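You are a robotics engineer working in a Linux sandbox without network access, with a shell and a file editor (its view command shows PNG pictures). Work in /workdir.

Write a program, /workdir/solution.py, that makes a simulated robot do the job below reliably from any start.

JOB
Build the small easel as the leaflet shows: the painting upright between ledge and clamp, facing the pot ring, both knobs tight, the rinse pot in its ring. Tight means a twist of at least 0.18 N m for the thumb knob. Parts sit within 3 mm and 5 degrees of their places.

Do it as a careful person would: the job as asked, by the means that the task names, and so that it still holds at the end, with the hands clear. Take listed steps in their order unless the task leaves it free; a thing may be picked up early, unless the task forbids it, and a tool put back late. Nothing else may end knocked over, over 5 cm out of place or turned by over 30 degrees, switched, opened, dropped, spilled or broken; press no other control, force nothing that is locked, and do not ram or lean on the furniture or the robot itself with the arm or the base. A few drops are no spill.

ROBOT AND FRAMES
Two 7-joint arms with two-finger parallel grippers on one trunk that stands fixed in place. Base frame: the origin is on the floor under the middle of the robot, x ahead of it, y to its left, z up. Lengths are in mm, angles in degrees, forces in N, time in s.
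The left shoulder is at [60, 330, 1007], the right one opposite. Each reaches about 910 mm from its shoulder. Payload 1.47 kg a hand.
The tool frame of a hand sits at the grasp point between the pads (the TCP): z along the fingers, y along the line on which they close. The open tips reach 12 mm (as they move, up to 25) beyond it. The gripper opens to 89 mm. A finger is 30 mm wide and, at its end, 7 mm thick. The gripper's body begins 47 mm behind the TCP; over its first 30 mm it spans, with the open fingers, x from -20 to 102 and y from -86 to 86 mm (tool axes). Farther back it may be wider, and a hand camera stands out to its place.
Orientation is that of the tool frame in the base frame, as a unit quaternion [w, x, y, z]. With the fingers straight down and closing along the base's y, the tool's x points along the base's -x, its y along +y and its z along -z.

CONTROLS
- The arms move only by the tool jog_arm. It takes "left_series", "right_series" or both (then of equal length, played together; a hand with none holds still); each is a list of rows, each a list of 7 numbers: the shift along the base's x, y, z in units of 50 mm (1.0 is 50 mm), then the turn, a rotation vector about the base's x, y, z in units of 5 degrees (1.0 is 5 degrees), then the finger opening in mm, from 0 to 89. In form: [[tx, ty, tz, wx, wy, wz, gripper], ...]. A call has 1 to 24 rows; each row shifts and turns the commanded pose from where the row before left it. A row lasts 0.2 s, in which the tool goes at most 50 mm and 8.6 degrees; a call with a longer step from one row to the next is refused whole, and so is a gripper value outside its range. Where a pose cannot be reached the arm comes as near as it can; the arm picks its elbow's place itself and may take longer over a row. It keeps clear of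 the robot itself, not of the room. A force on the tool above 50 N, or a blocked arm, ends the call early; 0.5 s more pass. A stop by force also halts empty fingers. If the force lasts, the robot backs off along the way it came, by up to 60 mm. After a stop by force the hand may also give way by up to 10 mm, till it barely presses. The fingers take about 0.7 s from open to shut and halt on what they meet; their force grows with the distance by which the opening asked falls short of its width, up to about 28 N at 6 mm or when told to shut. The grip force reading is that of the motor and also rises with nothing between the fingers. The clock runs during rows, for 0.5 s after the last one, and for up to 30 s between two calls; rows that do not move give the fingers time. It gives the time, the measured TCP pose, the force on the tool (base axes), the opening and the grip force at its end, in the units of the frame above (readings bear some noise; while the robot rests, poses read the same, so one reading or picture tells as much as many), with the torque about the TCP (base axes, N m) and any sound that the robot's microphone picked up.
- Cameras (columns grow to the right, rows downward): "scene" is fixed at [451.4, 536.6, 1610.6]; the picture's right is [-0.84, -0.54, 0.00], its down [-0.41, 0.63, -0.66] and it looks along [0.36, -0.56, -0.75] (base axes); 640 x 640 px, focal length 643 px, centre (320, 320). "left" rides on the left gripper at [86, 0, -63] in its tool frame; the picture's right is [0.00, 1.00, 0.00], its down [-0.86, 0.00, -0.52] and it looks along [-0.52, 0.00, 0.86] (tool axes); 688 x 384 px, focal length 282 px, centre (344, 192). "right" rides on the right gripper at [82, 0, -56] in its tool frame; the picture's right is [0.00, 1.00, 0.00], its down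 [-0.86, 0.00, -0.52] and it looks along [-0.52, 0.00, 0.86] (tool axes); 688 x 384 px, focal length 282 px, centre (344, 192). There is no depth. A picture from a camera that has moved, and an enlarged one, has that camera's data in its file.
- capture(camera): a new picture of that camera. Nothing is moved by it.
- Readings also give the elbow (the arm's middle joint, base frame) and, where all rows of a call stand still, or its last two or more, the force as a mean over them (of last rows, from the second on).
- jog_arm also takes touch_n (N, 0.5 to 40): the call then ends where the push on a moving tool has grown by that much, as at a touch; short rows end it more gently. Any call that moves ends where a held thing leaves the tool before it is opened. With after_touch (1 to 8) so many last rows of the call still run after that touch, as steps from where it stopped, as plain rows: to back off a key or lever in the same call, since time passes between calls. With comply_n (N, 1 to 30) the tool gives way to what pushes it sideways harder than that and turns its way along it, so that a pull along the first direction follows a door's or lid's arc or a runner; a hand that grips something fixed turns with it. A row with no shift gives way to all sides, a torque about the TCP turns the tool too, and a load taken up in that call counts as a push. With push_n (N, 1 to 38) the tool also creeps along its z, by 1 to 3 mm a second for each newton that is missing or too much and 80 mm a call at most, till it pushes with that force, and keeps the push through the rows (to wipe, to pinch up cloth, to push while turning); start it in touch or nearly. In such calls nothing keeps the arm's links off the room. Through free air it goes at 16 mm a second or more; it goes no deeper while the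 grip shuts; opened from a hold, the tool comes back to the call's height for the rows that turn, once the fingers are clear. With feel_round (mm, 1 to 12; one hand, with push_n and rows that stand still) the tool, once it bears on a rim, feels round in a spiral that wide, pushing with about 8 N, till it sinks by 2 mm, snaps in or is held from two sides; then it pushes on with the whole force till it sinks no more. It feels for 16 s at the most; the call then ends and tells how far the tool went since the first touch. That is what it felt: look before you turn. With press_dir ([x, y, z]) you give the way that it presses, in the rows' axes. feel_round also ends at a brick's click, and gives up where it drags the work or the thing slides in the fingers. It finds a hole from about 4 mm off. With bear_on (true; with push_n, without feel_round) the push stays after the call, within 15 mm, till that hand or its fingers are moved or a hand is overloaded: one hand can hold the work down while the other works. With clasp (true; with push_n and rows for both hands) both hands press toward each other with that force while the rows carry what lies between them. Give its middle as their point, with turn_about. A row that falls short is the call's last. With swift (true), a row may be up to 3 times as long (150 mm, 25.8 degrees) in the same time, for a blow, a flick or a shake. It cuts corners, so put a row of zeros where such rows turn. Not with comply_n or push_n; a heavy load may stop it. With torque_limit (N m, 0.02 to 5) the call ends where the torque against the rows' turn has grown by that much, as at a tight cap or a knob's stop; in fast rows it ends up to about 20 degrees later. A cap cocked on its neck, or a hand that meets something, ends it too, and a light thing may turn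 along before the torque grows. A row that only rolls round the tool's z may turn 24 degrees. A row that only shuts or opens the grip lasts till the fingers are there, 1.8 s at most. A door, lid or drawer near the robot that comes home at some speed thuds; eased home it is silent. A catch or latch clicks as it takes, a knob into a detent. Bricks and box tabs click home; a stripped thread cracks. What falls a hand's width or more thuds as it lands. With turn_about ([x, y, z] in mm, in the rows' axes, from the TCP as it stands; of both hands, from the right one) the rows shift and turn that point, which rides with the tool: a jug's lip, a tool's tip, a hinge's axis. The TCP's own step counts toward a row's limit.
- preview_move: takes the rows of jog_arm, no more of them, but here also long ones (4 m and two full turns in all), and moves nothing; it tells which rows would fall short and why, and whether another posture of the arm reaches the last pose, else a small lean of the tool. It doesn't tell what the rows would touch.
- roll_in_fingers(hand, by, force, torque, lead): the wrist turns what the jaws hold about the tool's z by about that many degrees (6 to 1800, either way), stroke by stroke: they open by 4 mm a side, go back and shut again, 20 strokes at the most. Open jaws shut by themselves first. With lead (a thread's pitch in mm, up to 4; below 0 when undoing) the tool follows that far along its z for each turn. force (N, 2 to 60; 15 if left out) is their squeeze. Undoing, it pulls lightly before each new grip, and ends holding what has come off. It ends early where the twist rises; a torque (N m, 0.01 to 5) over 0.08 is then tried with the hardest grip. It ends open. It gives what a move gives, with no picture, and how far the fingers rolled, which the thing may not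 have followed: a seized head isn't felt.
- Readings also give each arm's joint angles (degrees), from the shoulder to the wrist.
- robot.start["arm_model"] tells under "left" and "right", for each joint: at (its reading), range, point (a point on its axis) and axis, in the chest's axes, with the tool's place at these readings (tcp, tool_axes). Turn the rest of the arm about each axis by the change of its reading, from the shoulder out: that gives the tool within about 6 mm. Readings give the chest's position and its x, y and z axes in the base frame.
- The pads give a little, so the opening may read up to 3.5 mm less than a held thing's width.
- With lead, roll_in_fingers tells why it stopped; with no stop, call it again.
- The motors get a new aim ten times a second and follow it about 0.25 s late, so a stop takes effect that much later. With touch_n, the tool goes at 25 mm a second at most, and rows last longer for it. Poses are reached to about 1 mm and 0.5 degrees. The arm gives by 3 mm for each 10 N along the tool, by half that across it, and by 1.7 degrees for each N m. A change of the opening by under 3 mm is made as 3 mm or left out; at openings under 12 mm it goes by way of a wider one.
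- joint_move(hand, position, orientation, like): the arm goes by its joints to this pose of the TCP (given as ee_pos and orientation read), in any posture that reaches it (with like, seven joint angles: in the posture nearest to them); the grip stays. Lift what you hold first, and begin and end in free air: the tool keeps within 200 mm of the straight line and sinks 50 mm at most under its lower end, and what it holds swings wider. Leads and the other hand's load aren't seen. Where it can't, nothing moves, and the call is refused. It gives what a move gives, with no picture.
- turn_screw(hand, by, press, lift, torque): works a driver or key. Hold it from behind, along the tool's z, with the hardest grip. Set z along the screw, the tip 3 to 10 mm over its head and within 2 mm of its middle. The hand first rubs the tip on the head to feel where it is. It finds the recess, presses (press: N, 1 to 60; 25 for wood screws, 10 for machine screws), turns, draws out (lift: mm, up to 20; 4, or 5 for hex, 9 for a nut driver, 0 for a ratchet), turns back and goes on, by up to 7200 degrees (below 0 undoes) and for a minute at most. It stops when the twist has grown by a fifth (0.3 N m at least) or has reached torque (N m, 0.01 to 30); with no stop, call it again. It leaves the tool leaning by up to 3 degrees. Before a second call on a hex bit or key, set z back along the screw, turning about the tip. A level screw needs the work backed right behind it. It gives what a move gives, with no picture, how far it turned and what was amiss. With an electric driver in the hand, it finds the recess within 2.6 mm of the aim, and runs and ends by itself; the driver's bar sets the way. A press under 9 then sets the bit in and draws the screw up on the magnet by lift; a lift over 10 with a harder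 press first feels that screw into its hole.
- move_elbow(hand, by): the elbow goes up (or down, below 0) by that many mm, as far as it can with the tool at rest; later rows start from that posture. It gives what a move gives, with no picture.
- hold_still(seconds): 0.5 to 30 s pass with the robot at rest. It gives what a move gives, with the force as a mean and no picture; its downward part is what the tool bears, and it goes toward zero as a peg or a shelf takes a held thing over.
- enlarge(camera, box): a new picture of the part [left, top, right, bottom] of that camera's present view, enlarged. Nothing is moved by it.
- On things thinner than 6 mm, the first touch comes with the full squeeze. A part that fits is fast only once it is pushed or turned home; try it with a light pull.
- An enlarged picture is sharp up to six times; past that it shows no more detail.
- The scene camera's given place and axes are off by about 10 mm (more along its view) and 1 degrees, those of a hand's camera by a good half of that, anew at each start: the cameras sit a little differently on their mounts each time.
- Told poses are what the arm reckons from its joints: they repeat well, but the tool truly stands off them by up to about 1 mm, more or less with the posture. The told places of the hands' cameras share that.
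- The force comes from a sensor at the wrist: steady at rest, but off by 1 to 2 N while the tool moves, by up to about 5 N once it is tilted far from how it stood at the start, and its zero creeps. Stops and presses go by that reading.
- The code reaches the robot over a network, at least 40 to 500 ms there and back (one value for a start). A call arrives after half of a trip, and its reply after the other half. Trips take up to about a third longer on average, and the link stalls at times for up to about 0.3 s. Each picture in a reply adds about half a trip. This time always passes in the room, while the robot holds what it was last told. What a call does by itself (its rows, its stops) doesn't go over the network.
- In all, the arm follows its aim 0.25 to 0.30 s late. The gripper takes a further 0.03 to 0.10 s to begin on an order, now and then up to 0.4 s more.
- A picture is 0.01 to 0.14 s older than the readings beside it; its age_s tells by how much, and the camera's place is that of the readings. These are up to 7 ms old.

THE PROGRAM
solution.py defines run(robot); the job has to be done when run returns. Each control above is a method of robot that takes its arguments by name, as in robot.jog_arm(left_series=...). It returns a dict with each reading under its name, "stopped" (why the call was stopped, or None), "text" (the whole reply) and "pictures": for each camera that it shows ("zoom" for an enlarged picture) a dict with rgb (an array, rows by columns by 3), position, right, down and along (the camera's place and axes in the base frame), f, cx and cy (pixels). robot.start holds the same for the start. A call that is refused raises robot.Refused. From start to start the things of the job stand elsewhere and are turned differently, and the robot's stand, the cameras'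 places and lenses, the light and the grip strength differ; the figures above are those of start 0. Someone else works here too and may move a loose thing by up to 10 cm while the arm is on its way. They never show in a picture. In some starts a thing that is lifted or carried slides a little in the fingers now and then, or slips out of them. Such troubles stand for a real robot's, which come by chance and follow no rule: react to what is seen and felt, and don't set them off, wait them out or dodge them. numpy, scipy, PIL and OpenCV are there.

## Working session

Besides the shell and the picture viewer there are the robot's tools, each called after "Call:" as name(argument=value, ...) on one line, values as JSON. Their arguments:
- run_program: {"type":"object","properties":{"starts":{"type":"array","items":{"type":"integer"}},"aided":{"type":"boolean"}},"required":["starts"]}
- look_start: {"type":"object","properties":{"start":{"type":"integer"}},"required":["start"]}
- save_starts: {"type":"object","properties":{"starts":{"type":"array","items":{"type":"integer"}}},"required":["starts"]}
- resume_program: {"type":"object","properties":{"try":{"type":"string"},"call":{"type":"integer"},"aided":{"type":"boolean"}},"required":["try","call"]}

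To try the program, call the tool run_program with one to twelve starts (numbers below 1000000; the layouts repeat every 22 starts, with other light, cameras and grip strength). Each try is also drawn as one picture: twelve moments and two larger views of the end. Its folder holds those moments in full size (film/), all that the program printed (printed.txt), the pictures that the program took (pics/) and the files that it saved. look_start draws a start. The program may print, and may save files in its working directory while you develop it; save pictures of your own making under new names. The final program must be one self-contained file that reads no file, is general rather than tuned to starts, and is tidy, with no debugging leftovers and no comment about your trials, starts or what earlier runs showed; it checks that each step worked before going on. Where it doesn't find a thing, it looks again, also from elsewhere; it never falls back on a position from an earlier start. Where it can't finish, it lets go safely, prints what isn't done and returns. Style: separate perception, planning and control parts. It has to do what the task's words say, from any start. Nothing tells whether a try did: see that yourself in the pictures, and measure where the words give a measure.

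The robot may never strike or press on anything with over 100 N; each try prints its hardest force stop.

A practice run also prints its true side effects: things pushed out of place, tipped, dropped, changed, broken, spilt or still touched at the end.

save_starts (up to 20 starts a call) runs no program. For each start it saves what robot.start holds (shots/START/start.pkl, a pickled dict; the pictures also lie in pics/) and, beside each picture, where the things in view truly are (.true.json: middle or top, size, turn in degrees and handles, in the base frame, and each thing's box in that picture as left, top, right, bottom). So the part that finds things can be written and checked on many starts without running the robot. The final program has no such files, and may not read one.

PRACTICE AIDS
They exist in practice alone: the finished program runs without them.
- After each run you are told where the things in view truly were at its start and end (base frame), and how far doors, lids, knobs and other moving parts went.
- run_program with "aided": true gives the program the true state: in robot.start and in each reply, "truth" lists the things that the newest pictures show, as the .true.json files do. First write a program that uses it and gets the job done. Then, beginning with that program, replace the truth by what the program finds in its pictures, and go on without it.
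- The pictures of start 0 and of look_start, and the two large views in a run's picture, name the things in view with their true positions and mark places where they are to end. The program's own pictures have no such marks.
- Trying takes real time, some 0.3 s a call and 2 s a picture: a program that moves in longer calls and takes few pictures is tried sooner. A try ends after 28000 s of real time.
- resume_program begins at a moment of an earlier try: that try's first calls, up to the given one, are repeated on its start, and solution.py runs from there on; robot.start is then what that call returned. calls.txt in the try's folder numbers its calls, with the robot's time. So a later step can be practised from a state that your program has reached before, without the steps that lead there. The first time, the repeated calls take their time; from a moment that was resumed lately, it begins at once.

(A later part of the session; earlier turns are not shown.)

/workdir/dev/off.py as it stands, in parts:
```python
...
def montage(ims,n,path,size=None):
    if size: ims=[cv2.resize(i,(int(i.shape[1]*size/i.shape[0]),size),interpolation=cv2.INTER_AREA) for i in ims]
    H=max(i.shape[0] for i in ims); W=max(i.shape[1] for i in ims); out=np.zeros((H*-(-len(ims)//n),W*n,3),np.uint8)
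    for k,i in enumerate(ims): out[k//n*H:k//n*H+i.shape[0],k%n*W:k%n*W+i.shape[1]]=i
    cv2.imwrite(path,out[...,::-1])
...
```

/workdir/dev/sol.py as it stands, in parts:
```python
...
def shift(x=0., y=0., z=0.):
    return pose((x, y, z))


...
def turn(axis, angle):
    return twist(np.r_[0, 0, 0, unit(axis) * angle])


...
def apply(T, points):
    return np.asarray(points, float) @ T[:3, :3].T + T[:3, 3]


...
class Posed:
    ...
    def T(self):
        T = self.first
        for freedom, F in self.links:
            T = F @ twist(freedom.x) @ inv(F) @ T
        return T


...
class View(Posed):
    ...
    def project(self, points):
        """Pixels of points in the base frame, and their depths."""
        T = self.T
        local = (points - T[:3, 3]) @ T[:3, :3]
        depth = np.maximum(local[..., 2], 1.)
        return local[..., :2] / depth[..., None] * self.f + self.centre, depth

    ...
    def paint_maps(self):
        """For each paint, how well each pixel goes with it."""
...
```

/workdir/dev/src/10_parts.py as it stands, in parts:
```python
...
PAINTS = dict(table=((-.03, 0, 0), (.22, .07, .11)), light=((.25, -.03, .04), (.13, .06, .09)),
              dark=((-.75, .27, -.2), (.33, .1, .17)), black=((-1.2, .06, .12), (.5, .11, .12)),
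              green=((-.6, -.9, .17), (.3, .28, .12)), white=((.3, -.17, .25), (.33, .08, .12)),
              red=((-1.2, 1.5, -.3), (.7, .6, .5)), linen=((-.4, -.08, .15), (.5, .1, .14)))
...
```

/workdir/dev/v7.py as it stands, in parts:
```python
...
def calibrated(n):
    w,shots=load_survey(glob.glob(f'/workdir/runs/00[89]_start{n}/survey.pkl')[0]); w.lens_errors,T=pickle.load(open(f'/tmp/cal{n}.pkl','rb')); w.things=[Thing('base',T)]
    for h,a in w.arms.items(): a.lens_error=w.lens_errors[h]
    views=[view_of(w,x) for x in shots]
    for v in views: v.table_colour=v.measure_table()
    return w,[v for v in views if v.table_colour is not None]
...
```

```bash
cd /workdir/dev; cat h0.py x1.py f1.py off.py fake.py
```

```text
# ---------------- dev harness (truth based) ----------------
import pickle, os, time, traceback
np.set_printoptions(precision=1, suppress=True, linewidth=170)
KIND={'easel base':'base','easel mast':'mast','spacer block':'spacer','canvas ledge':'ledge','balloon painting':'painting','canvas clamp':'clamp','head rail':'rail','rinse pot':'pot','thumb knob':'knob'}
def thing_from_truth(t):
    k=KIND[t['name']]; sh=SHAPES[k]; c=np.array(t['centre'],float)
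    if k=='mast': T=shift(c[0],c[1],TABLE_Z)@turn(Z,t['yaw']+90)@sh.rests[0]
    else: T=shift(c[0],c[1],TABLE_Z+(8 if k=='painting' else 0))@turn(Z,t['yaw'])@sh.rests[0]
    return Thing(k,T)
def flat_truth(tr):
    if isinstance(tr,dict):
        if 'things' in tr: return tr['things']
        return [t for v in tr.values() for t in flat_truth(v)]
    return list(tr or [])
REST=np.array([-10,-20,0,125,0,50,0.])
class Lab:
    def __init__(s,robot,state=None):
        s.log=open('log.txt','w'); s.shots=[]; s.n=0
        if state:
            s.n,w,gaps=pickle.load(open(state,'rb'))
            s.c=Control.__new__(Control); s.c.robot=robot; s.c.world=World({}); s.c.asked_gap=gaps
            for h,d in w['arms'].items():
                a=Arm.__new__(Arm); a.__dict__.update(d); s.c.world.arms[h]=a
            for k,T,m in w['things']:
                t=Thing(k,T); t.mounted=m; s.c.world.things.append(t)
            s.c.planner=Planner(s.c.world); s.c.note(robot.start)
        else: s.c=Control(robot)
        s.w=s.c.world; s.P=s.c.planner; inner=s.c.call
        def call(name,**k):
            try: r=inner(name,**k)
            except Trouble as e:
                h=k.get('hand'); print('REFUSED',name,h and s.w.arms[h].q,np.array(k.get('like',0)),np.array(k.get('position',0)),e,file=s.log); raise
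            s.n+=1; s.last=r
            print(s.n,name,{a:(b if not a.endswith('series') else (len(b),np.round(np.sum(b,0)*[50,50,50,5,5,5,1/len(b)],1).tolist())) for a,b in k.items() if a not in('like','orientation','position')},np.array(k['like']).round() if 'like' in k else '','t=%.1f'%r.get('time',-1),r['stopped'],file=s.log)
            if name not in('capture','enlarge','joint_move'):
                h=k.get('hand') or ('left' if 'left_series' in k else 'right')
                print('    ',{a[len(h)+1:]:b for a,b in r.items() if a.startswith(h) and a[len(h)+1:] in('ee_pos','wrist_force','ft_torque','finger_gap','finger_force')},[l for l in r['text'].split('\n') if not l.startswith(('left_','right_','time','chest','stopped')) and 'joints allow' not in l][:4],file=s.log)
            s.log.flush(); return r
        s.c.call=call
        if not state:
            seen=[]
            for t in flat_truth(robot.start['truth']):
                if t['name'] in KIND and (t['name'],t['centre']) not in seen: seen.append((t['name'],t['centre'])); s.w.things.append(thing_from_truth(t))
            p=s.w.one('painting'); s.w.things.append(Thing('stand',p.T@shift(z=-8)))
            s.w.things.append(Thing('leaflet',shift(930,130,TABLE_Z)@turn(Z,-90)))
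            for cam in('scene','left','right'): s.snap(cam,robot.start,tag='start')
    def say(s,*a): print(*a); print('##',*a,file=s.log)
    def state(s):
        return dict(arms={h:{k:(v if k!='held' else None) for k,v in a.__dict__.items()} for h,a in s.w.arms.items()},things=[(t.kind,t.T.copy(),t.mounted) for t in s.w.things],held={h:(s.w.things.index(a.held) if a.held else None) for h,a in s.w.arms.items()})
    def save(s,name):
        pickle.dump((s.n,s.state(),dict(s.c.asked_gap)),open(f'state_{name}.pkl','wb')); s.say('state',name,'call',s.n,'t',s.last.get('time'))
        pickle.dump(s.shots,open('shots.pkl','wb'))
    def snap(s,cam,r=None,tag='',box=None):
        if r is None: r=s.c.call('capture',camera=cam) if box is None else s.c.call('enlarge',camera=cam,box=box)
        pic=r['pictures'].get('zoom') if box else r['pictures'][cam]
        s.shots.append(dict(cam=cam,pic=pic,truth=r.get('truth'),state=s.state(),tag=tag,n=s.n)); return r
    def zoom(s,cam,p,size,tag=''):
        if cam=='scene': pic=s.shots[0]['pic'] if s.shots and s.shots[0]['cam']=='scene' else s.snap('scene')['pictures']['scene']; C=camera_pose(pic); f,W,H=pic['f'],640,640
        else: a=s.w.arms[cam]; C=a.T@a.lens; f,W,H=282,688,384
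        l=apply(inv(C),p); u=l[:2]/l[2]*f+[W/2,H/2]; h=min(size*f/l[2],H-2)/2; w=h*W/H
        u=np.clip(u,[w,h],[W-w,H-h]); return s.snap(cam,tag=tag,box=[int(u[0]-w),int(u[1]-h),int(u[0]+w),int(u[1]+h)])
    def true(s,kind,near,r=None):
        ts=[t for t in flat_truth((r or s.last).get('truth')) if KIND.get(t['name'])==kind]
        return min(ts,key=lambda t:norm(np.array(t['centre'])-near),default=None)
    def rest(s,arm): s.c.go(arm,REST)
    def go(s,arm,q,avoid=None):
        o=s.w.arms[OTHER[arm.name]]
        b=np.vstack([arm.link_balls(q),carried(arm.forward(q)[0],arm.load_balls())]) if avoid is None else avoid
        if gap_between(o.balls(),b)<30: s.rest(o)
        try: s.c.go(arm,q)
        except Trouble as e:
            s.say('go:',e); s.rest(o); s.c.go(arm,q)
    def pick(s,thing,m):
        a=m.arm; c=s.c
        s.go(a,m.pick.postures[0],s.P.route_balls(a,m.pick))
        c.grip(a,m.grasp.width+OPEN_TO_PICK); r=s.snap(a.name,tag='pick '+thing.kind)
        t=s.true(thing.kind,thing.middle)
        if t:
            new=thing_from_truth(t); d=norm(new.middle-thing.middle)
            if d>3: s.say('moved',thing.kind,d); thing.T=new.T; return False
        st=c.glide(a,thing.T@m.grasp.T,pace=12,touch_n=8)
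        c.grip(a,0); a.held,a.in_hand=thing,inv(a.T)@thing.T
        s.say('pick',thing.kind,a.name,'gap %.1f'%a.gap,'tool z',m.pick.poses[0][:3,2].round(2),st)
        c.glide(a,m.pick.poses[-1],pace=10); return True
    def watch(s,m,target):
        a=m.arm; o=s.w.arms[OTHER[a.name]]; avoid=np.vstack([s.P.route_balls(a,m.place),s.P.route_balls(a,m.pick),a.balls()])
        k=len(spread(m.seat.way,45.))-1; T=m.place.poses[k]; hb=np.vstack([carried(T,a.hand_balls(m.grasp.width)),a.link_balls(m.place.postures[k])])
        pts=target+np.array(list(itertools.product((-25,0,25),repeat=3)))
        def worth(C):
            v=unit(C[:3,3]-target); own=unit(apply(T@a.lens,(0,0,0))-target)
            return 4*(1-hidden(pts,C[:3,3],[],hb).mean())+1.5*norm(np.cross(v,own))-1.5*abs(v[2]-.45)
        q=s.P.lookout(o,target,worth,(280,350),avoid)
        if q is None: s.say('no lookout'); s.rest(o); return None
        s.c.go(o,q); return o
def seats(B):
    M=B@MAST_FRAME@shift(z=-17)@turn(X,-.9)@shift(z=16.3); a=M[:3,2]; top=SHOULDER+22+6
    def on(x,z,y=0,**k): return Seat(M@shift(x,y,z),[a*(top-z+20),a*(top-z)],**k)
    return dict(mast=[Seat(M@shift(x,0,-33),[a*70,a*41]) for x in(55,-55)],spacer=[on(55,0),on(-55,0)],ledge=[on(0,26)],painting=[Seat(M@shift(0,-18,40),[a*35-M[:3,1]*25,a*15])],
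      clamp=[on(0,164)],rail=[on(0,206)],knob=[on(55,220,straight=True),on(-55,220,straight=True)],pot=[Seat(B@RING,[Z*45,Z*20])])
def place_base(L):
    c=L.c; base=L.w.one('base')
    while True:
        m=L.P.direct_move(base,Seat(L.P.working_places(base)[0]))
        if L.pick(base,m): break
    a=m.arm; L.go(a,m.place.postures[0]); goal=m.seat.T@inv(a.in_hand)
    c.glide(a,moved(goal,Z*8),pace=12); st=c.glide(a,moved(goal,-Z*4),touch_n=8,pace=4)
    c.grip(a,62); a.held=None; L.say('base put',base.T[:3,3],yaw_of(base.T[:,0]),st); c.glide(a,m.place.poses[-1])
    L.snap('scene'); t=L.true('base',base.middle); L.say('true',t['centre'],t['yaw']); base.T=thing_from_truth(t).T; base.mounted=True
def bring(L,kind,k):
    c=L.c; seat=seats(L.w.one('base').T)[kind][k]
    while True:
        m,t=min([(L.P.direct_move(t,seat),t) for t in L.w.all(kind) if not t.mounted],key=lambda m:m[0].cost if m[0] else 1e9)
        if not m: L.say('no move',kind); return None,None
        if L.pick(t,m): break
    a=m.arm; entry=apply(m.seat.T,(0,0,0))+m.seat.way[-1] if kind not in('spacer','rail') else apply(seat.T,(0,0,0))+seat.way[-1]
    o=L.watch(m,entry)
    L.go(a,m.place.postures[0]); goal=m.seat.T@inv(a.in_hand)
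    c.glide(a,*[moved(goal,v) for v in m.seat.way],pace=10)
    L.snap(a.name,tag='hover '+kind); L.zoom('scene',entry,330,'hover '+kind)
    if o: L.zoom(o.name,entry,260 if kind in('ledge','painting','clamp','rail') else 170,'hover '+kind)
    tt=L.true(kind,t.middle); L.say('hover',kind,'believed',t.middle,'true',tt and (tt['centre'],tt['yaw'],tt.get('tilt')))
    return m,t
def left_over(m,t): return apply(inv(m.seat.T),t.T[:3,3])
def leave(L,m,t):
    a=m.arm; c=L.c; c.grip(a,m.grasp.width+OPEN_TO_LEAVE); a.held=None; t.mounted=True
    c.glide(a,moved(a.T,m.place.out),pace=12)
    o=L.w.arms[OTHER[a.name]]; L.snap(o.name,tag='after '+t.kind); tt=L.true(t.kind,t.middle); L.say('after',t.kind,'seat',apply(m.seat.T,t.shape.middle),'true',tt and (tt['centre'],tt['yaw'],tt.get('tilt')))
    t.T=m.seat.T
def lower(L,m,t,extra=6,touch=6):
    a=m.arm; up=unit(m.seat.way[-1]); st=L.c.glide(a,moved(m.seat.T@inv(a.in_hand),-up*extra),touch_n=touch,pace=20)
    L.say(' lowered',left_over(m,t),a.force,st); return st
def press(L,m,t,n,rows=8,**k):
    a=m.arm; up=unit(m.seat.way[-1]); st=L.c.rows(a,[np.r_[np.zeros(6),0]]*rows,push_n=n,press_dir=(-up).tolist(),**k)
    L.say(' pressed',n,left_over(m,t),a.force,st)
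def roll(L,a,**k):
    r=L.c.call('roll_in_fingers',hand=a.name,**k); L.say(' roll',k,a.T[:3,3],a.gap,[l[:230] for l in r['text'].split('\n') if not l.startswith(('left_','right_','time','chest')) and 'joints allow' not in l]); return r
def run(robot):
    L=Lab(robot,'/workdir/dev/st.pkl')
    try:
        for kind,k in(('painting',0),('clamp',0),('rail',0)):
            m,t=bring(L,kind,k); lower(L,m,t)
            if abs(left_over(m,t)[2])>4: press(L,m,t,8,feel_round=4); lower(L,m,t)
            leave(L,m,t); L.save(f'{kind}{k}')
        m,t=bring(L,'knob',1); lower(L,m,t,touch=4); L.save('knob_on'); a=m.arm; o=L.w.arms[OTHER[a.name]]
        L.zoom(o.name,t.middle,90)
        for i in range(3):
            r=roll(L,a,by=1080,lead=1,torque=.25); L.zoom(o.name,t.middle,90)
            if r['stopped']: break
        leave(L,m,t); L.save('knob1')
    except Exception: print(traceback.format_exc()[-600:]); L.save('end')
import sys,os,time; sys.path.insert(0,'/workdir/dev'); from fake import Fake
os.makedirs('/tmp/f',exist_ok=True); os.chdir('/tmp/f'); src=open('/workdir/solution.py').read(); g={'__name__':'s'}; exec(compile(src,'solution.py','exec'),g)
Fake.enlarge=lambda s,camera,box: s.reply(pictures=dict(zoom=s.start['pictures'][camera]))
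t=time.time(); f=Fake(int(sys.argv[1])); g['run'](f); print('sim',f.t,'real',time.time()-t)
# offline helpers: worlds from saved truth
import pickle, json, numpy as np, time
from sol import *
import sol
np.set_printoptions(precision=1, suppress=True, linewidth=170)
KIND={'easel base':'base','easel mast':'mast','spacer block':'spacer','canvas ledge':'ledge','balloon painting':'painting','canvas clamp':'clamp','head rail':'rail','rinse pot':'pot','thumb knob':'knob'}
def thing_from_truth(t):
    k=KIND[t['name']]; sh=SHAPES[k]; c=np.array(t['centre'],float)
    R=turn(Z,t['yaw'])
    if k=='mast': T=shift(c[0],c[1],TABLE_Z)@turn(Z,t['yaw']+90)@sh.rests[0]
    else: T=shift(c[0],c[1],TABLE_Z+(8 if k=='painting' else 0))@R@sh.rests[0]
    return Thing(k,T)
def truth(n):
    out=[]
    for cam in('scene','left','right'):
        for t in json.load(open(f'/workdir/shots/{n}/pics/000_{cam}.true.json'))['things']:
            if t['name'] in KIND and not any(o['name']==t['name'] and o['centre']==t['centre'] for o in out): out.append(t)
    return out
def qpose(r,h):
    q=r[h+'_orientation']; return pose(r[h+'_ee_pos'],Rotation.from_quat([*q[1:],q[0]]).as_matrix())
def campose(p):
    u,_,vt=np.linalg.svd(np.array([p['right'],p['down'],p['along']]).T); return pose(p['position'],u@vt)
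def world_of(n):
    s=pickle.load(open(f'/workdir/shots/{n}/start.pkl','rb')); arms={}
    for h in HANDS:
        T=qpose(s,h); a=Arm(h,s['arm_model'][h],s['chest position'],inv(T)@campose(s['pictures'][h])); a.q=np.array(s[h+'_joint angles']); a.T=T; arms[h]=a
    w=World(arms); w.things=[thing_from_truth(t) for t in truth(n)]
    for p in w.all('painting'): w.things.append(Thing('stand',p.T@shift(z=-8)))
    return w
import glob, cv2
def load_survey(path):
    d=pickle.load(open(path,'rb')); s=d['start']; arms={}; first={x['cam']:x for x in d['shots'][:3]}
    for h in HANDS: arms[h]=Arm(h,s['arm_model'][h],s['chest position'],inv(first[h]['T'][h])@campose(first[h]['pic']))
    w=World(arms); return w,d['shots']
def view_of(w,x):
    for h,a in w.arms.items(): a.q,a.T,a.gap=x['q'][h],x['T'][h],x['gap'][h]
    return View(x['pic'],x['cam'],w)
def draw(v,things,im=None,scale=1):
    im=cv2.resize(v.rgb.astype(np.uint8),None,fx=scale,fy=scale,interpolation=cv2.INTER_CUBIC) if im is None else im
    for t in things:
        scr=[b for o in things if o is not t for b in solids_of(o.shape,o.T)]
        seen=in_sight(v,t.shape,t.T,scr)
        for u in v.project(outline(t.shape.edges[seen],t.T,v.T[:3,3])[0])[0]:
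            u=(u+.5)*scale; cv2.circle(im,(int(u[0]),int(u[1])),1 if scale>1.4 else 0,(0,255,0),-1)
    return im
def montage(ims,n,path,size=None):
    if size: ims=[cv2.resize(i,(int(i.shape[1]*size/i.shape[0]),size),interpolation=cv2.INTER_AREA) for i in ims]
    H=max(i.shape[0] for i in ims); W=max(i.shape[1] for i in ims); out=np.zeros((H*-(-len(ims)//n),W*n,3),np.uint8)
    for k,i in enumerate(ims): out[k//n*H:k//n*H+i.shape[0],k%n*W:k%n*W+i.shape[1]]=i
    cv2.imwrite(path,out[...,::-1])
def world_from(state):
    w=World({})
    for h,d in state['arms'].items():
        a=Arm.__new__(Arm); a.__dict__.update(d); w.arms[h]=a
    for k,T,m in state['things']:
        t=Thing(k,T.copy()); t.mounted=m; w.things.append(t)
    for h,i in state['held'].items(): w.arms[h].held=None if i is None else w.things[i]
    return w
def shots_of(run): return pickle.load(open(f'/workdir/runs/{run}/shots.pkl','rb'))
# kinematic stand-in for the robot, for offline checks of plans
from off import *
class Fake:
    class Refused(Exception): pass
    def __init__(s,n):
        s.start=pickle.load(open(f'/workdir/shots/{n}/start.pkl','rb')); s.w=world_of(n); s.t=0; s.n=0
        s.gap={h:89. for h in HANDS}; s.start['truth']=truth(n); s.width={h:0 for h in HANDS}
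    def reply(s,**k):
        r=dict(stopped=None,text='',time=s.t,pictures=s.start['pictures'],truth=s.start['truth']); s.n+=1
        for h,a in s.w.arms.items():
            T=a.forward(a.q)[0]; x,y,z,w=Rotation.from_matrix(T[:3,:3]).as_quat()
            r.update({h+'_ee_pos':T[:3,3],h+'_orientation':[w,x,y,z],h+'_joint angles':a.q.copy(),h+'_finger_gap':max(s.gap[h],s.width[h]),h+'_wrist_force':[0,0,0],h+'_ft_torque':[0,0,0]})
        r.update(k); return r
    def joint_move(s,hand,position,orientation,like):
        a=s.w.arms[hand]; s.t+=1.2+np.abs(a.q-like).max()/70; a.q=np.array(like); return s.reply()
    def jog_arm(s,left_series=None,right_series=None,**k):
        for h,rows in(('left',left_series),('right',right_series)):
            a=s.w.arms[h]
            for r in rows or []:
                T=a.forward(a.q)[0]; G=pose(T[:3,3]+np.array(r[:3])*50,twist(np.r_[0,0,0,np.array(r[3:6])*5])[:3,:3]@T[:3,:3])
                q,ok=a.follow(a.q[None],G); a.q=q[0]; s.gap[h]=r[6]; s.t+=max(.2,norm(r[:3])*2 if 'touch_n' in k else 0)
                if not ok[0]: print('jog falls short',h,a.q)
        s.t+=.6; return s.reply()
    def capture(s,camera): return s.reply()
    def hold_still(s,seconds): s.t+=seconds; return s.reply()
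```

```bash
cd /workdir/dev; cat v6.py v7.py v9.py; ls . ..  ../runs; ls ../runs/009_start4 ../runs/012_start6
```

```text
# cache calibrated surveys
from off import *
import sys
for path in sorted(glob.glob('/workdir/runs/00[89]_start*/survey.pkl'))[int(sys.argv[1])::2]:
    n=int(path.split('start')[1].split('/')[0]); w,shots=load_survey(path)
    views=[view_of(w,x) for x in shots]
    for v in views: v.table_colour=v.measure_table()
    b=calibrate(w,[v for v in views if v.table_colour is not None])
    if b: pickle.dump((w.lens_errors,b.T),open(f'/tmp/cal{n}.pkl','wb'))
from off import *
import sys
def calibrated(n):
    w,shots=load_survey(glob.glob(f'/workdir/runs/00[89]_start{n}/survey.pkl')[0]); w.lens_errors,T=pickle.load(open(f'/tmp/cal{n}.pkl','rb')); w.things=[Thing('base',T)]
    for h,a in w.arms.items(): a.lens_error=w.lens_errors[h]
    views=[view_of(w,x) for x in shots]
    for v in views: v.table_colour=v.measure_table()
    return w,[v for v in views if v.table_colour is not None]
def err(t,W):
    return min((apart(t.T@S@pose(t.shape.middle),o.T@pose(o.shape.middle)) for o in W.all(t.kind) for S in t.shape.same),key=lambda d:d[0]+d[1]/4)
if __name__=='__main__':
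  for n in map(int,sys.argv[1:]):
    w,views=calibrated(n); W=world_of(n); views=views[3:]
    for kind in('ledge','clamp','painting','mast','rail','pot','spacer','knob'):
        t0=time.time(); f=finds(views,kind,grid((490,-600),(1000,450)),w.solids(),height=TABLE_Z+8*(kind=='painting'),most=6)
        print(n,kind,*['%.2f(%.0f,%.0f)'%(x.score,*err(x.thing,W)) for x in f],'%.1fs'%(time.time()-t0))
from v7 import *
for n in map(int,sys.argv[1:]):
    w,views=calibrated(n); W=world_of(n); views=views[3:]; out=[]; t0=time.time()
    for kinds in(['ledge','clamp','painting'],['mast','mast','rail','pot'],['spacer','spacer','knob','knob']):
        f=search(views,kinds,grid((490,-600),(1000,450)),w.things); w.things+=f
        out+=['%s %.2f(%.0f,%.0f)'%(t.kind[:3],t.quality,*err(t,W)) for t in f]
    t1=time.time(); f=search(views,['leaflet'],grid((800,-100),(1200,400),20),w.things)
    print(n,len(w.things),*out,[(t.T[:2,3],round(yaw_of(t.T[:,0])),round(t.quality,2)) for t in f],find_table_edge(views),'%.0fs %.0fs'%(t1-t0,time.time()-t1))
    if n==4: l=finds(views,'leaflet',grid((800,-100),(1200,400),20))[0]; print(l.quality); montage([draw(v,[l.thing]) for v in(views[2],views[-1])],2,'/tmp/a.png')
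.:
build.sh
e1.py
e2.py
e3.py
e4.py
f1.py
fake.py
g1.py
g2.py
h0.py
k0.py
k1.py
lib0.py
m1.py
m2.py
m3.py
mount0.npy
mount0b.npy
off.py
p1.py
p2.py
s1.py
sheet.py
sol.py
src
st.pkl
t1.py
v1.py
v2.py
v3.py
v4.py
v5.py
v6.py
v7.py
v8.py
v9.py
vis0.py
x1.py

..:
__pycache__
dev
pics
runs
shots
solution.py
start0

../runs:
002_start0
003_start3
004_start0
005_start0
006_start0
007_start0
007_start16
007_start18
008_start0
008_start1
008_start2
008_start3
009_start10
009_start11
009_start12
009_start13
009_start14
009_start15
009_start4
009_start5
009_start6
009_start7
009_start8
009_start9
010_start6
011_start6
012_start6
../runs/009_start4:
calls.txt
film
film.png
pics
printed.txt
solution.py
survey.pkl

../runs/012_start6:
calls.txt
film
film.png
log.txt
pics
printed.txt
shots.pkl
solution.py
state_clamp0.pkl
state_knob1.pkl
state_knob_on.pkl
state_painting0.pkl
state_rail0.pkl
```

View /workdir/start0/pics/000_scene.png

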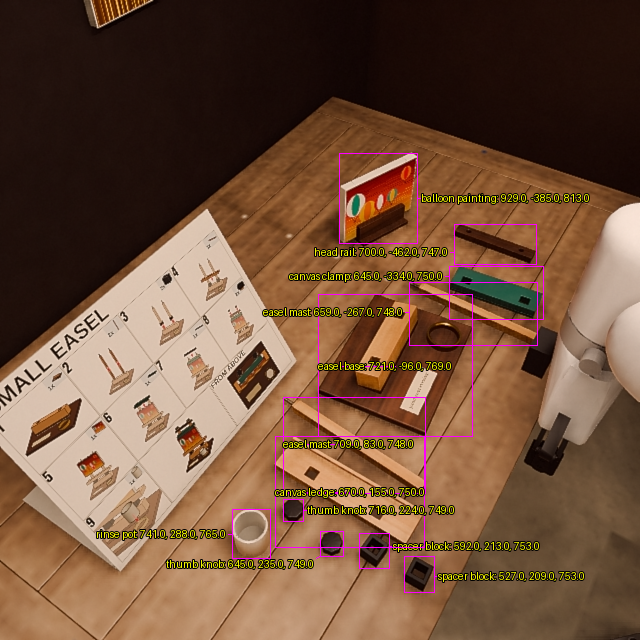

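```bash
cd /workdir/dev; grep "^##" ../runs/012_start6/log.txt | cut -c1-260 | head -40; ls /tmp/cal*.pkl; cat > t2.py <<'E'
from v7 import *
w,views=calibrated(6)
print([(v.camera,v.T[:3,3]) for v in views])
montage([v.rgb.astype(np.uint8) for v in views],4,'/tmp/a.png',300)
E
export OMP_NUM_THREADS=1 OPENBLAS_NUM_THREADS=1; python3 t2.py; grep -l leaflet ../shots/*/pics/*.json | head
```

```text
## pick painting right gap 10.6 tool z [ 0.2 -0.7 -0.7] None
## hover painting believed [604.  -67.2 914.8] true ([603.0, -67.0, 915.0], 25.0, 80)
##  lowered [ 0.9 -0.8  0.4] [ 0.  -1.4  1.1] stopped in row 2 (right hand): the force on the tool changed by as much as was asked; the commanded pose now lies on the row's line, as far along as the tool got
## after painting seat [603.3 -70.1 899.8] true ([603.0, -70.0, 901.0], 26.0, 79)
## state painting0 call 127 t None
## pick clamp right gap 51.3 tool z [ 0.  0. -1.] None
## hover clamp believed [ 587.9  -37.1 1034.8] true ([588.0, -37.0, 1035.0], 25.0, 11)
##  lowered [-0.4  0.5 -0.3] [-0.2 -0.7  2. ] stopped in row 4 (right hand): the force on the tool changed by as much as was asked; the commanded pose now lies on the row's line, as far along as the tool got
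## after clamp seat [593.4 -48.8 965.5] true ([594.0, -50.0, 966.0], 25.0, 19)
## state clamp0 call 145 t None
## pick rail right gap 25.8 tool z [ 0.  0. -1.] None
## hover rail believed [ 584.6  -31.1 1030.5] true ([585.0, -31.0, 1031.0], 25.0, 11)
##  lowered [ 0.1 -0.1 -0.6] [ 0.  -0.3  0.1] stopped in row 2 (right hand): the force on the tool changed by as much as was asked; the commanded pose now lies on the row's line, as far along as the tool got
## after rail seat [ 587.2  -35.5 1002.4] true ([588.0, -36.0, 1002.0], 26.0, 11)
## state rail0 call 164 t None
## pick knob left gap 29.6 tool z [-0. -0. -1.] None
## hover knob believed [ 535.   -52.9 1031. ] true ([536.0, -53.0, 1032.0], -155.0, 11)
##  lowered [-0.5 -0.9  7.9] [-0.1 -0.2  0.7] stopped in row 1 (left hand): the force on the tool changed by as much as was asked; the commanded pose now lies on the row's line, as far along as the tool got
## state knob_on call 180 t 346.4
##  roll {'by': 1080, 'lead': 1, 'torque': 0.25} [ 533.8  -52.  1042.6] 44.8 ['fingers rolled: 940.0', 'strokes: 6']
##  roll {'by': 1080, 'lead': 1, 'torque': 0.25} [ 533.7  -53.8 1040.8] 44.8 ['fingers rolled: 920.0', 'strokes: 6']
##  roll {'by': 1080, 'lead': 1, 'torque': 0.25} [ 534.1  -53.5 1040.4] 44.8 ['fingers rolled: 362.0', 'strokes: 5', 'stopped: the twist at the wrist rose to the torque asked for']
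## after knob seat [ 536.1  -56.  1018.1] true ([535.0, -58.0, 1017.0], 138.0, 11)
## state knob1 call 190 t None
/tmp/cal0.pkl
/tmp/cal1.pkl
/tmp/cal10.pkl
/tmp/cal11.pkl
/tmp/cal12.pkl
/tmp/cal13.pkl
/tmp/cal15.pkl
/tmp/cal2.pkl
/tmp/cal4.pkl
/tmp/cal5.pkl
/tmp/cal6.pkl
/tmp/cal7.pkl
/tmp/cal8.pkl
/tmp/cal9.pkl
[('scene', array([ 611.4,  568.3, 1551.2])), ('left', array([ 378.8,   62.1, 1088.4])), ('right', array([ 382.3, -351.3, 1081. ])), ('left', array([ 541.5,  222.3, 1119.5])), ('left', array([625.6,  86.2, 984.3])), ('left', array([ 530.2, -103.6, 1013.3])), ('right', array([ 621.3, -285.1,  987.4])), ('scene', array([ 611.4,  568.3, 1551.2]))]
```

View /tmp/a.png

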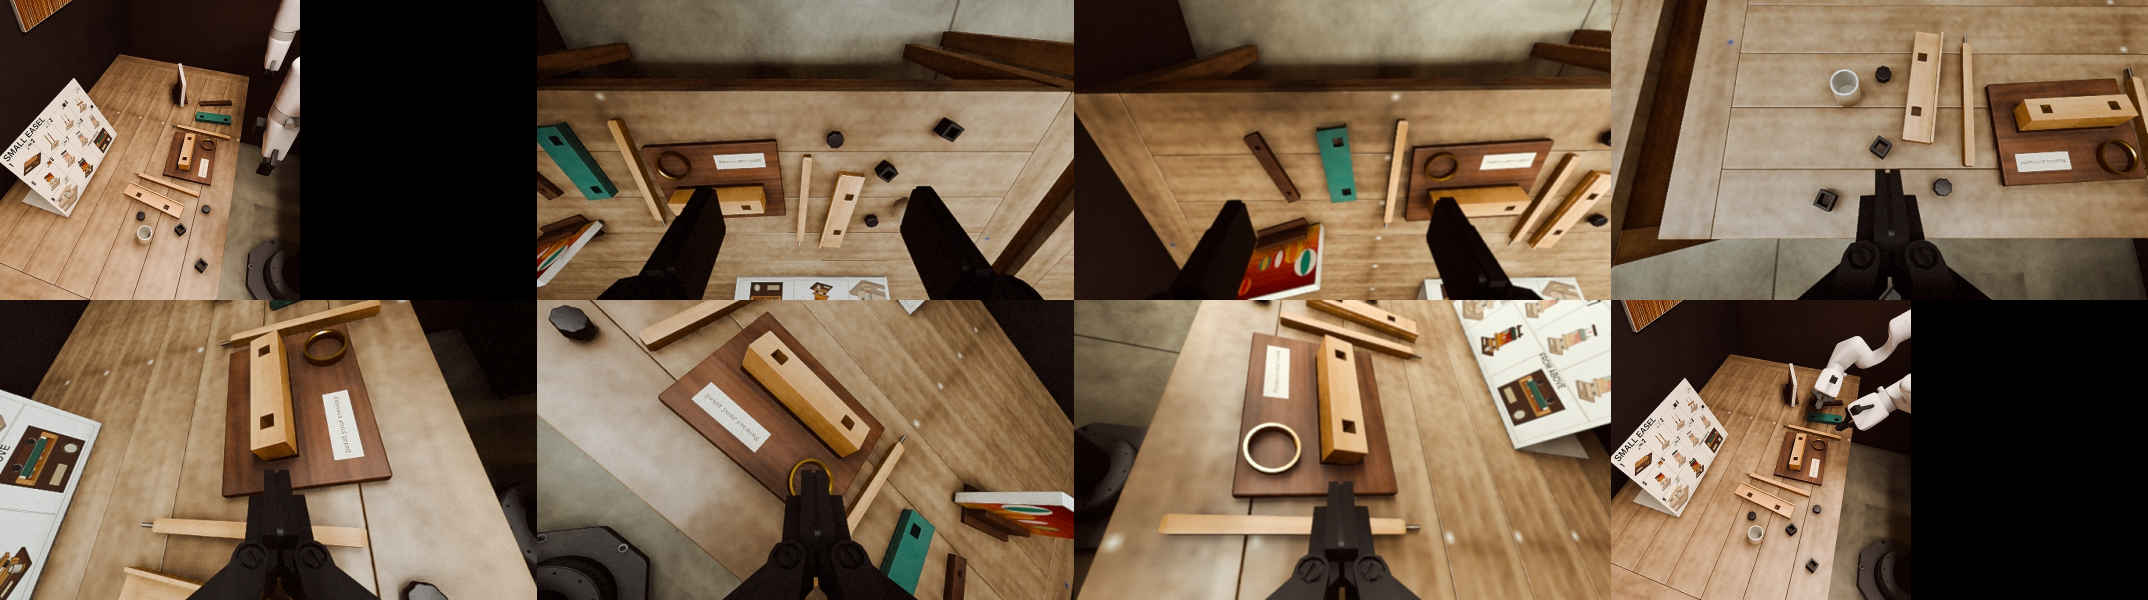

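```bash
cd /workdir/dev; cat > t2.py <<'E'
from v7 import *
from scipy.optimize import least_squares
ims=[]
for n in (6,4,2,9,10,12):
    w,views=calibrated(n); v=views[0]
    m=(v.paint_maps()[list(PAINTS).index('white')]>.6).astype(np.uint8)
    m=cv2.morphologyEx(m,cv2.MORPH_CLOSE,np.ones((9,9)))
    cs=sorted(cv2.findContours(m,cv2.RETR_EXTERNAL,cv2.CHAIN_APPROX_NONE)[0],key=cv2.contourArea)[::-1]
    im=v.rgb.astype(np.uint8).copy()
    for c in cs[:2]:
        p=cv2.approxPolyDP(cv2.convexHull(c),6,True)[:,0]; cv2.polylines(im,[p],True,(0,255,0)); 
        T=v.T; d=np.c_[(p-v.centre)/v.f,np.ones(len(p))]@T[:3,:3].T; P=T[:3,3]+d*((740-T[2,3])/d[:,2])[:,None]
        print(n,p.tolist(),P[:,:2].round().tolist())
    ims.append(im)
montage(ims,3,'/tmp/a.png')
E
export OMP_NUM_THREADS=1 OPENBLAS_NUM_THREADS=1; python3 t2.py
```

```text
6 [[158, 166], [248, 288], [142, 462], [50, 430], [0, 349], [0, 329]] [[1416.0, -457.0], [1009.0, -122.0], [1013.0, 293.0], [1192.0, 292.0], [1392.0, 177.0], [1426.0, 136.0]]
6 [[512, 618], [494, 639], [294, 639], [291, 629], [342, 510], [420, 499], [484, 564]] [[421.0, 330.0], [441.0, 363.0], [691.0, 448.0], [699.0, 438.0], [682.0, 264.0], [573.0, 208.0], [466.0, 273.0]]
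4 [[26, 336], [107, 373], [174, 475], [209, 607], [200, 639], [99, 639], [0, 475], [0, 360]] [[351.0, 106.0], [454.0, -37.0], [491.0, -263.0], [470.0, -458.0], [446.0, -488.0], [336.0, -430.0], [266.0, -145.0], [302.0, 73.0]]
4 [[259, 21], [421, 95], [357, 247], [219, 161], [207, 142]] [[1205.0, 1030.0], [1399.0, 454.0], [971.0, 37.0], [837.0, 428.0], [840.0, 511.0]]
2 [[245, 8], [398, 113], [324, 268], [197, 153]] [[1252.0, 844.0], [1294.0, 260.0], [895.0, -21.0], [862.0, 396.0]]
2 [[29, 370], [63, 369], [193, 495], [148, 584], [109, 597], [0, 485], [0, 456]] [[379.0, 74.0], [424.0, 45.0], [494.0, -265.0], [386.0, -339.0], [338.0, -325.0], [274.0, -92.0], [289.0, -47.0]]
9 [[165, 215], [283, 379], [100, 639], [0, 600], [0, 331]] [[1163.0, -484.0], [835.0, 71.0], [979.0, 498.0], [1103.0, 461.0], [1332.0, -29.0]]
9 [[156, 636], [187, 538], [297, 446], [468, 457], [567, 587], [582, 639]] [[921.0, 492.0], [917.0, 370.0], [800.0, 212.0], [569.0, 219.0], [483.0, 409.0], [482.0, 468.0]]
10 [[538, 73], [639, 130], [639, 264], [574, 334], [450, 207]] [[1296.0, 1059.0], [1463.0, 670.0], [1260.0, 96.0], [1085.0, -99.0], [930.0, 290.0]]
10 [[261, 162], [287, 163], [320, 191], [295, 230], [258, 218], [243, 203]] [[507.0, 480.0], [570.0, 477.0], [651.0, 350.0], [605.0, 195.0], [525.0, 238.0], [487.0, 296.0]]
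12 [[0, 0], [97, 0], [207, 123], [229, 639], [121, 639], [35, 463], [0, 325]] [[381.0, 1487.0], [660.0, 1375.0], [777.0, 573.0], [478.0, -515.0], [359.0, -464.0], [292.0, -185.0], [268.0, 106.0]]
12 [[415, 27], [571, 132], [466, 278], [346, 161]] [[1498.0, 834.0], [1570.0, 203.0], [1071.0, -113.0], [1021.0, 305.0]]
```

View /tmp/a.png

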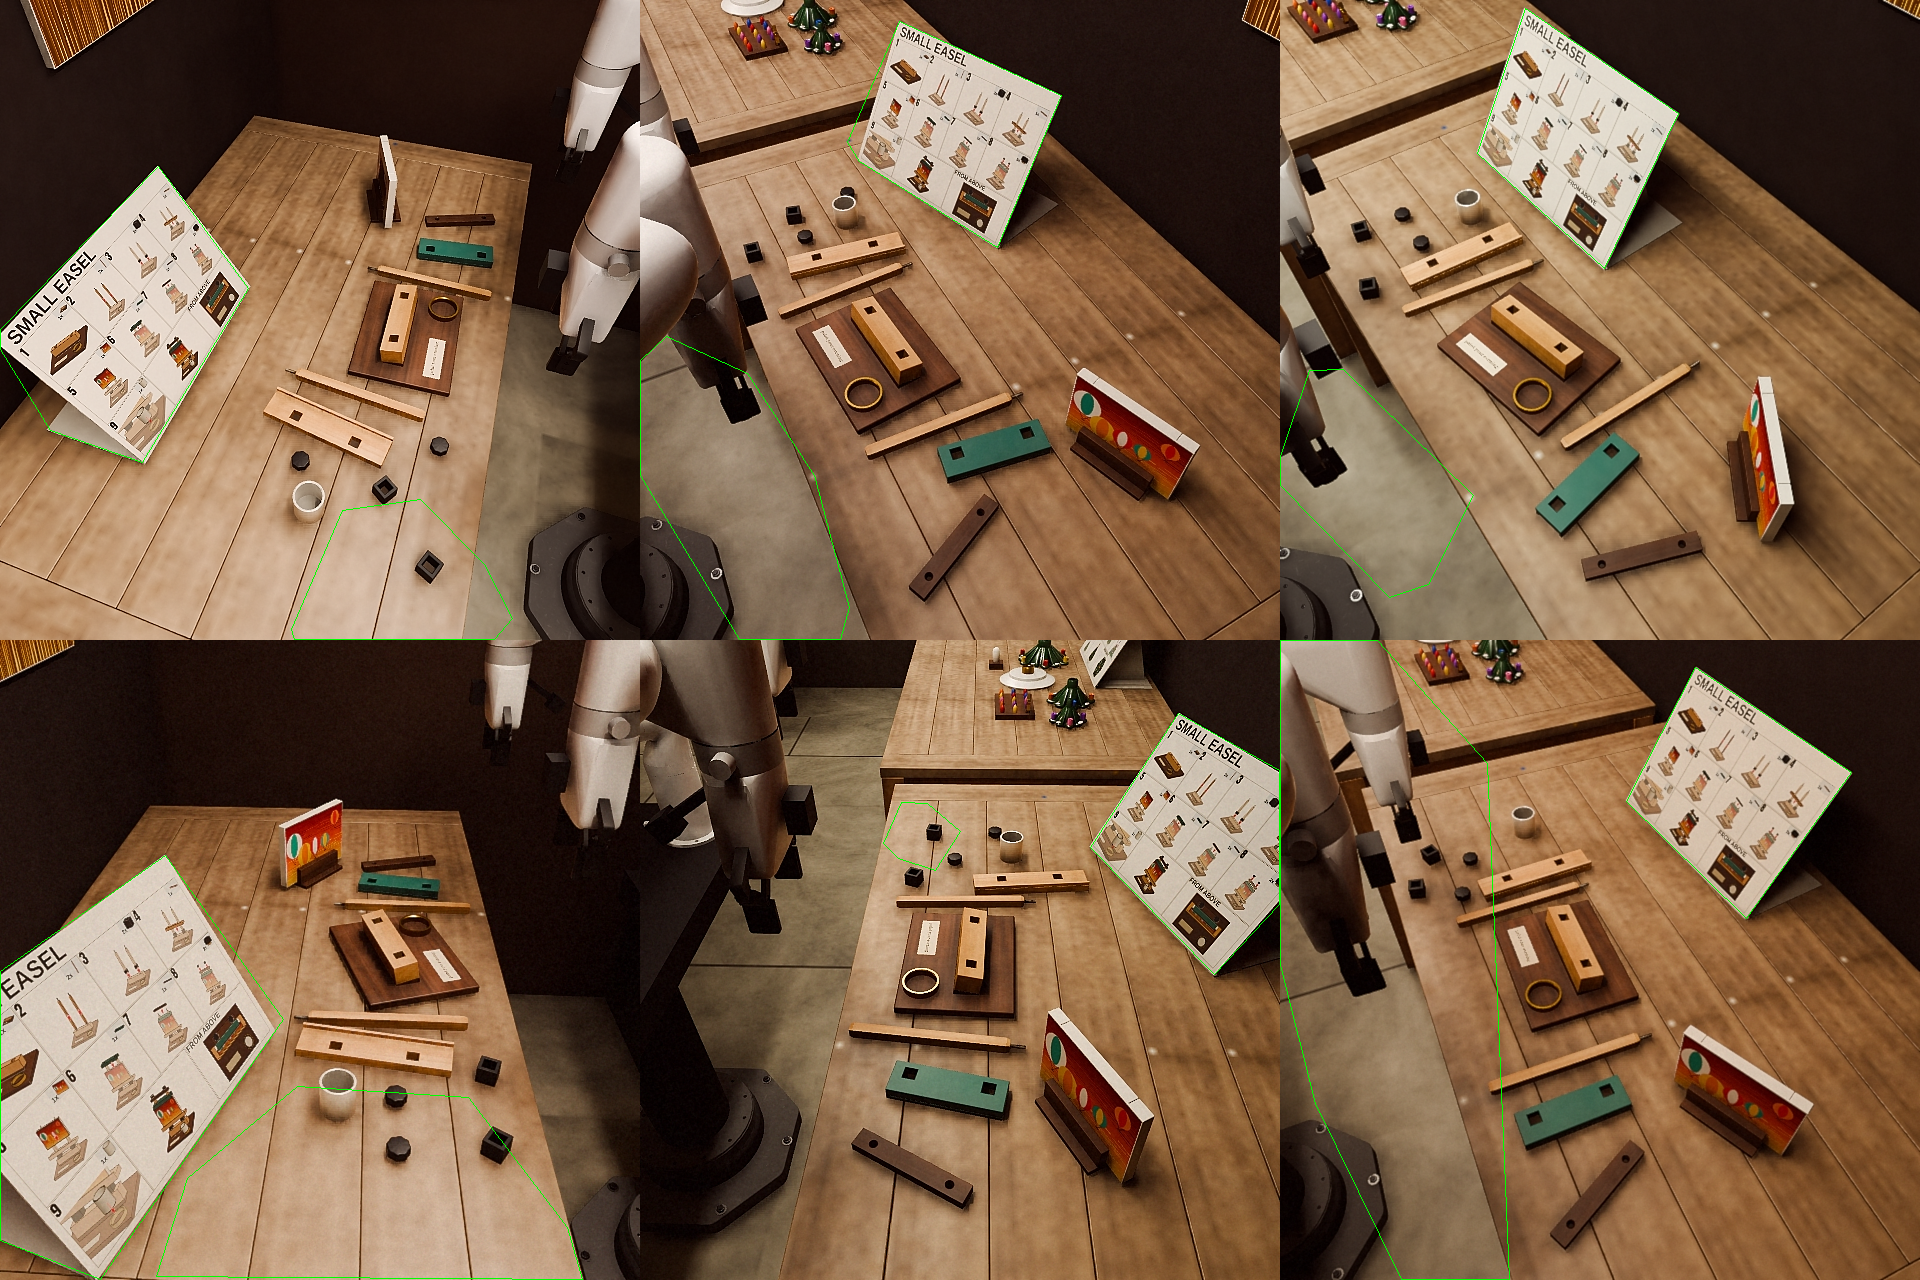

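```bash
cd /workdir/dev; cat > t2.py <<'E'
from v7 import *
from scipy.optimize import least_squares
for n,c in ((2,[[245, 8], [398, 113], [324, 268], [197, 153]]),(12,[[415, 27], [571, 132], [466, 278], [346, 161]])):
    w,views=calibrated(n); v=views[0]
    def r(x):
        T=shift(x[0],x[1],740)@turn(Z,x[2])@turn(X,-x[3]); h=x[4]/2
        return (v.project(apply(T,[(-h,0,x[5]),(h,0,x[5]),(h,0,0),(-h,0,0)]))[0]-c).ravel()
    s=least_squares(r,[900,150,-90,26,420,297]); print(s.x,s.fun)
E
export OMP_NUM_THREADS=1 OPENBLAS_NUM_THREADS=1; python3 t2.py
```

```text
[878.6 187.8 -85.7  30.2 418.  302. ] [-0.2  0.1  0.1 -0.1 -0.2  0.1  0.2 -0.1]
[1046.1   96.6  -83.3   29.3  422.8  302.3] [ 0.   0.4 -0.1 -0.4  0.   0.4  0.  -0.4]
```

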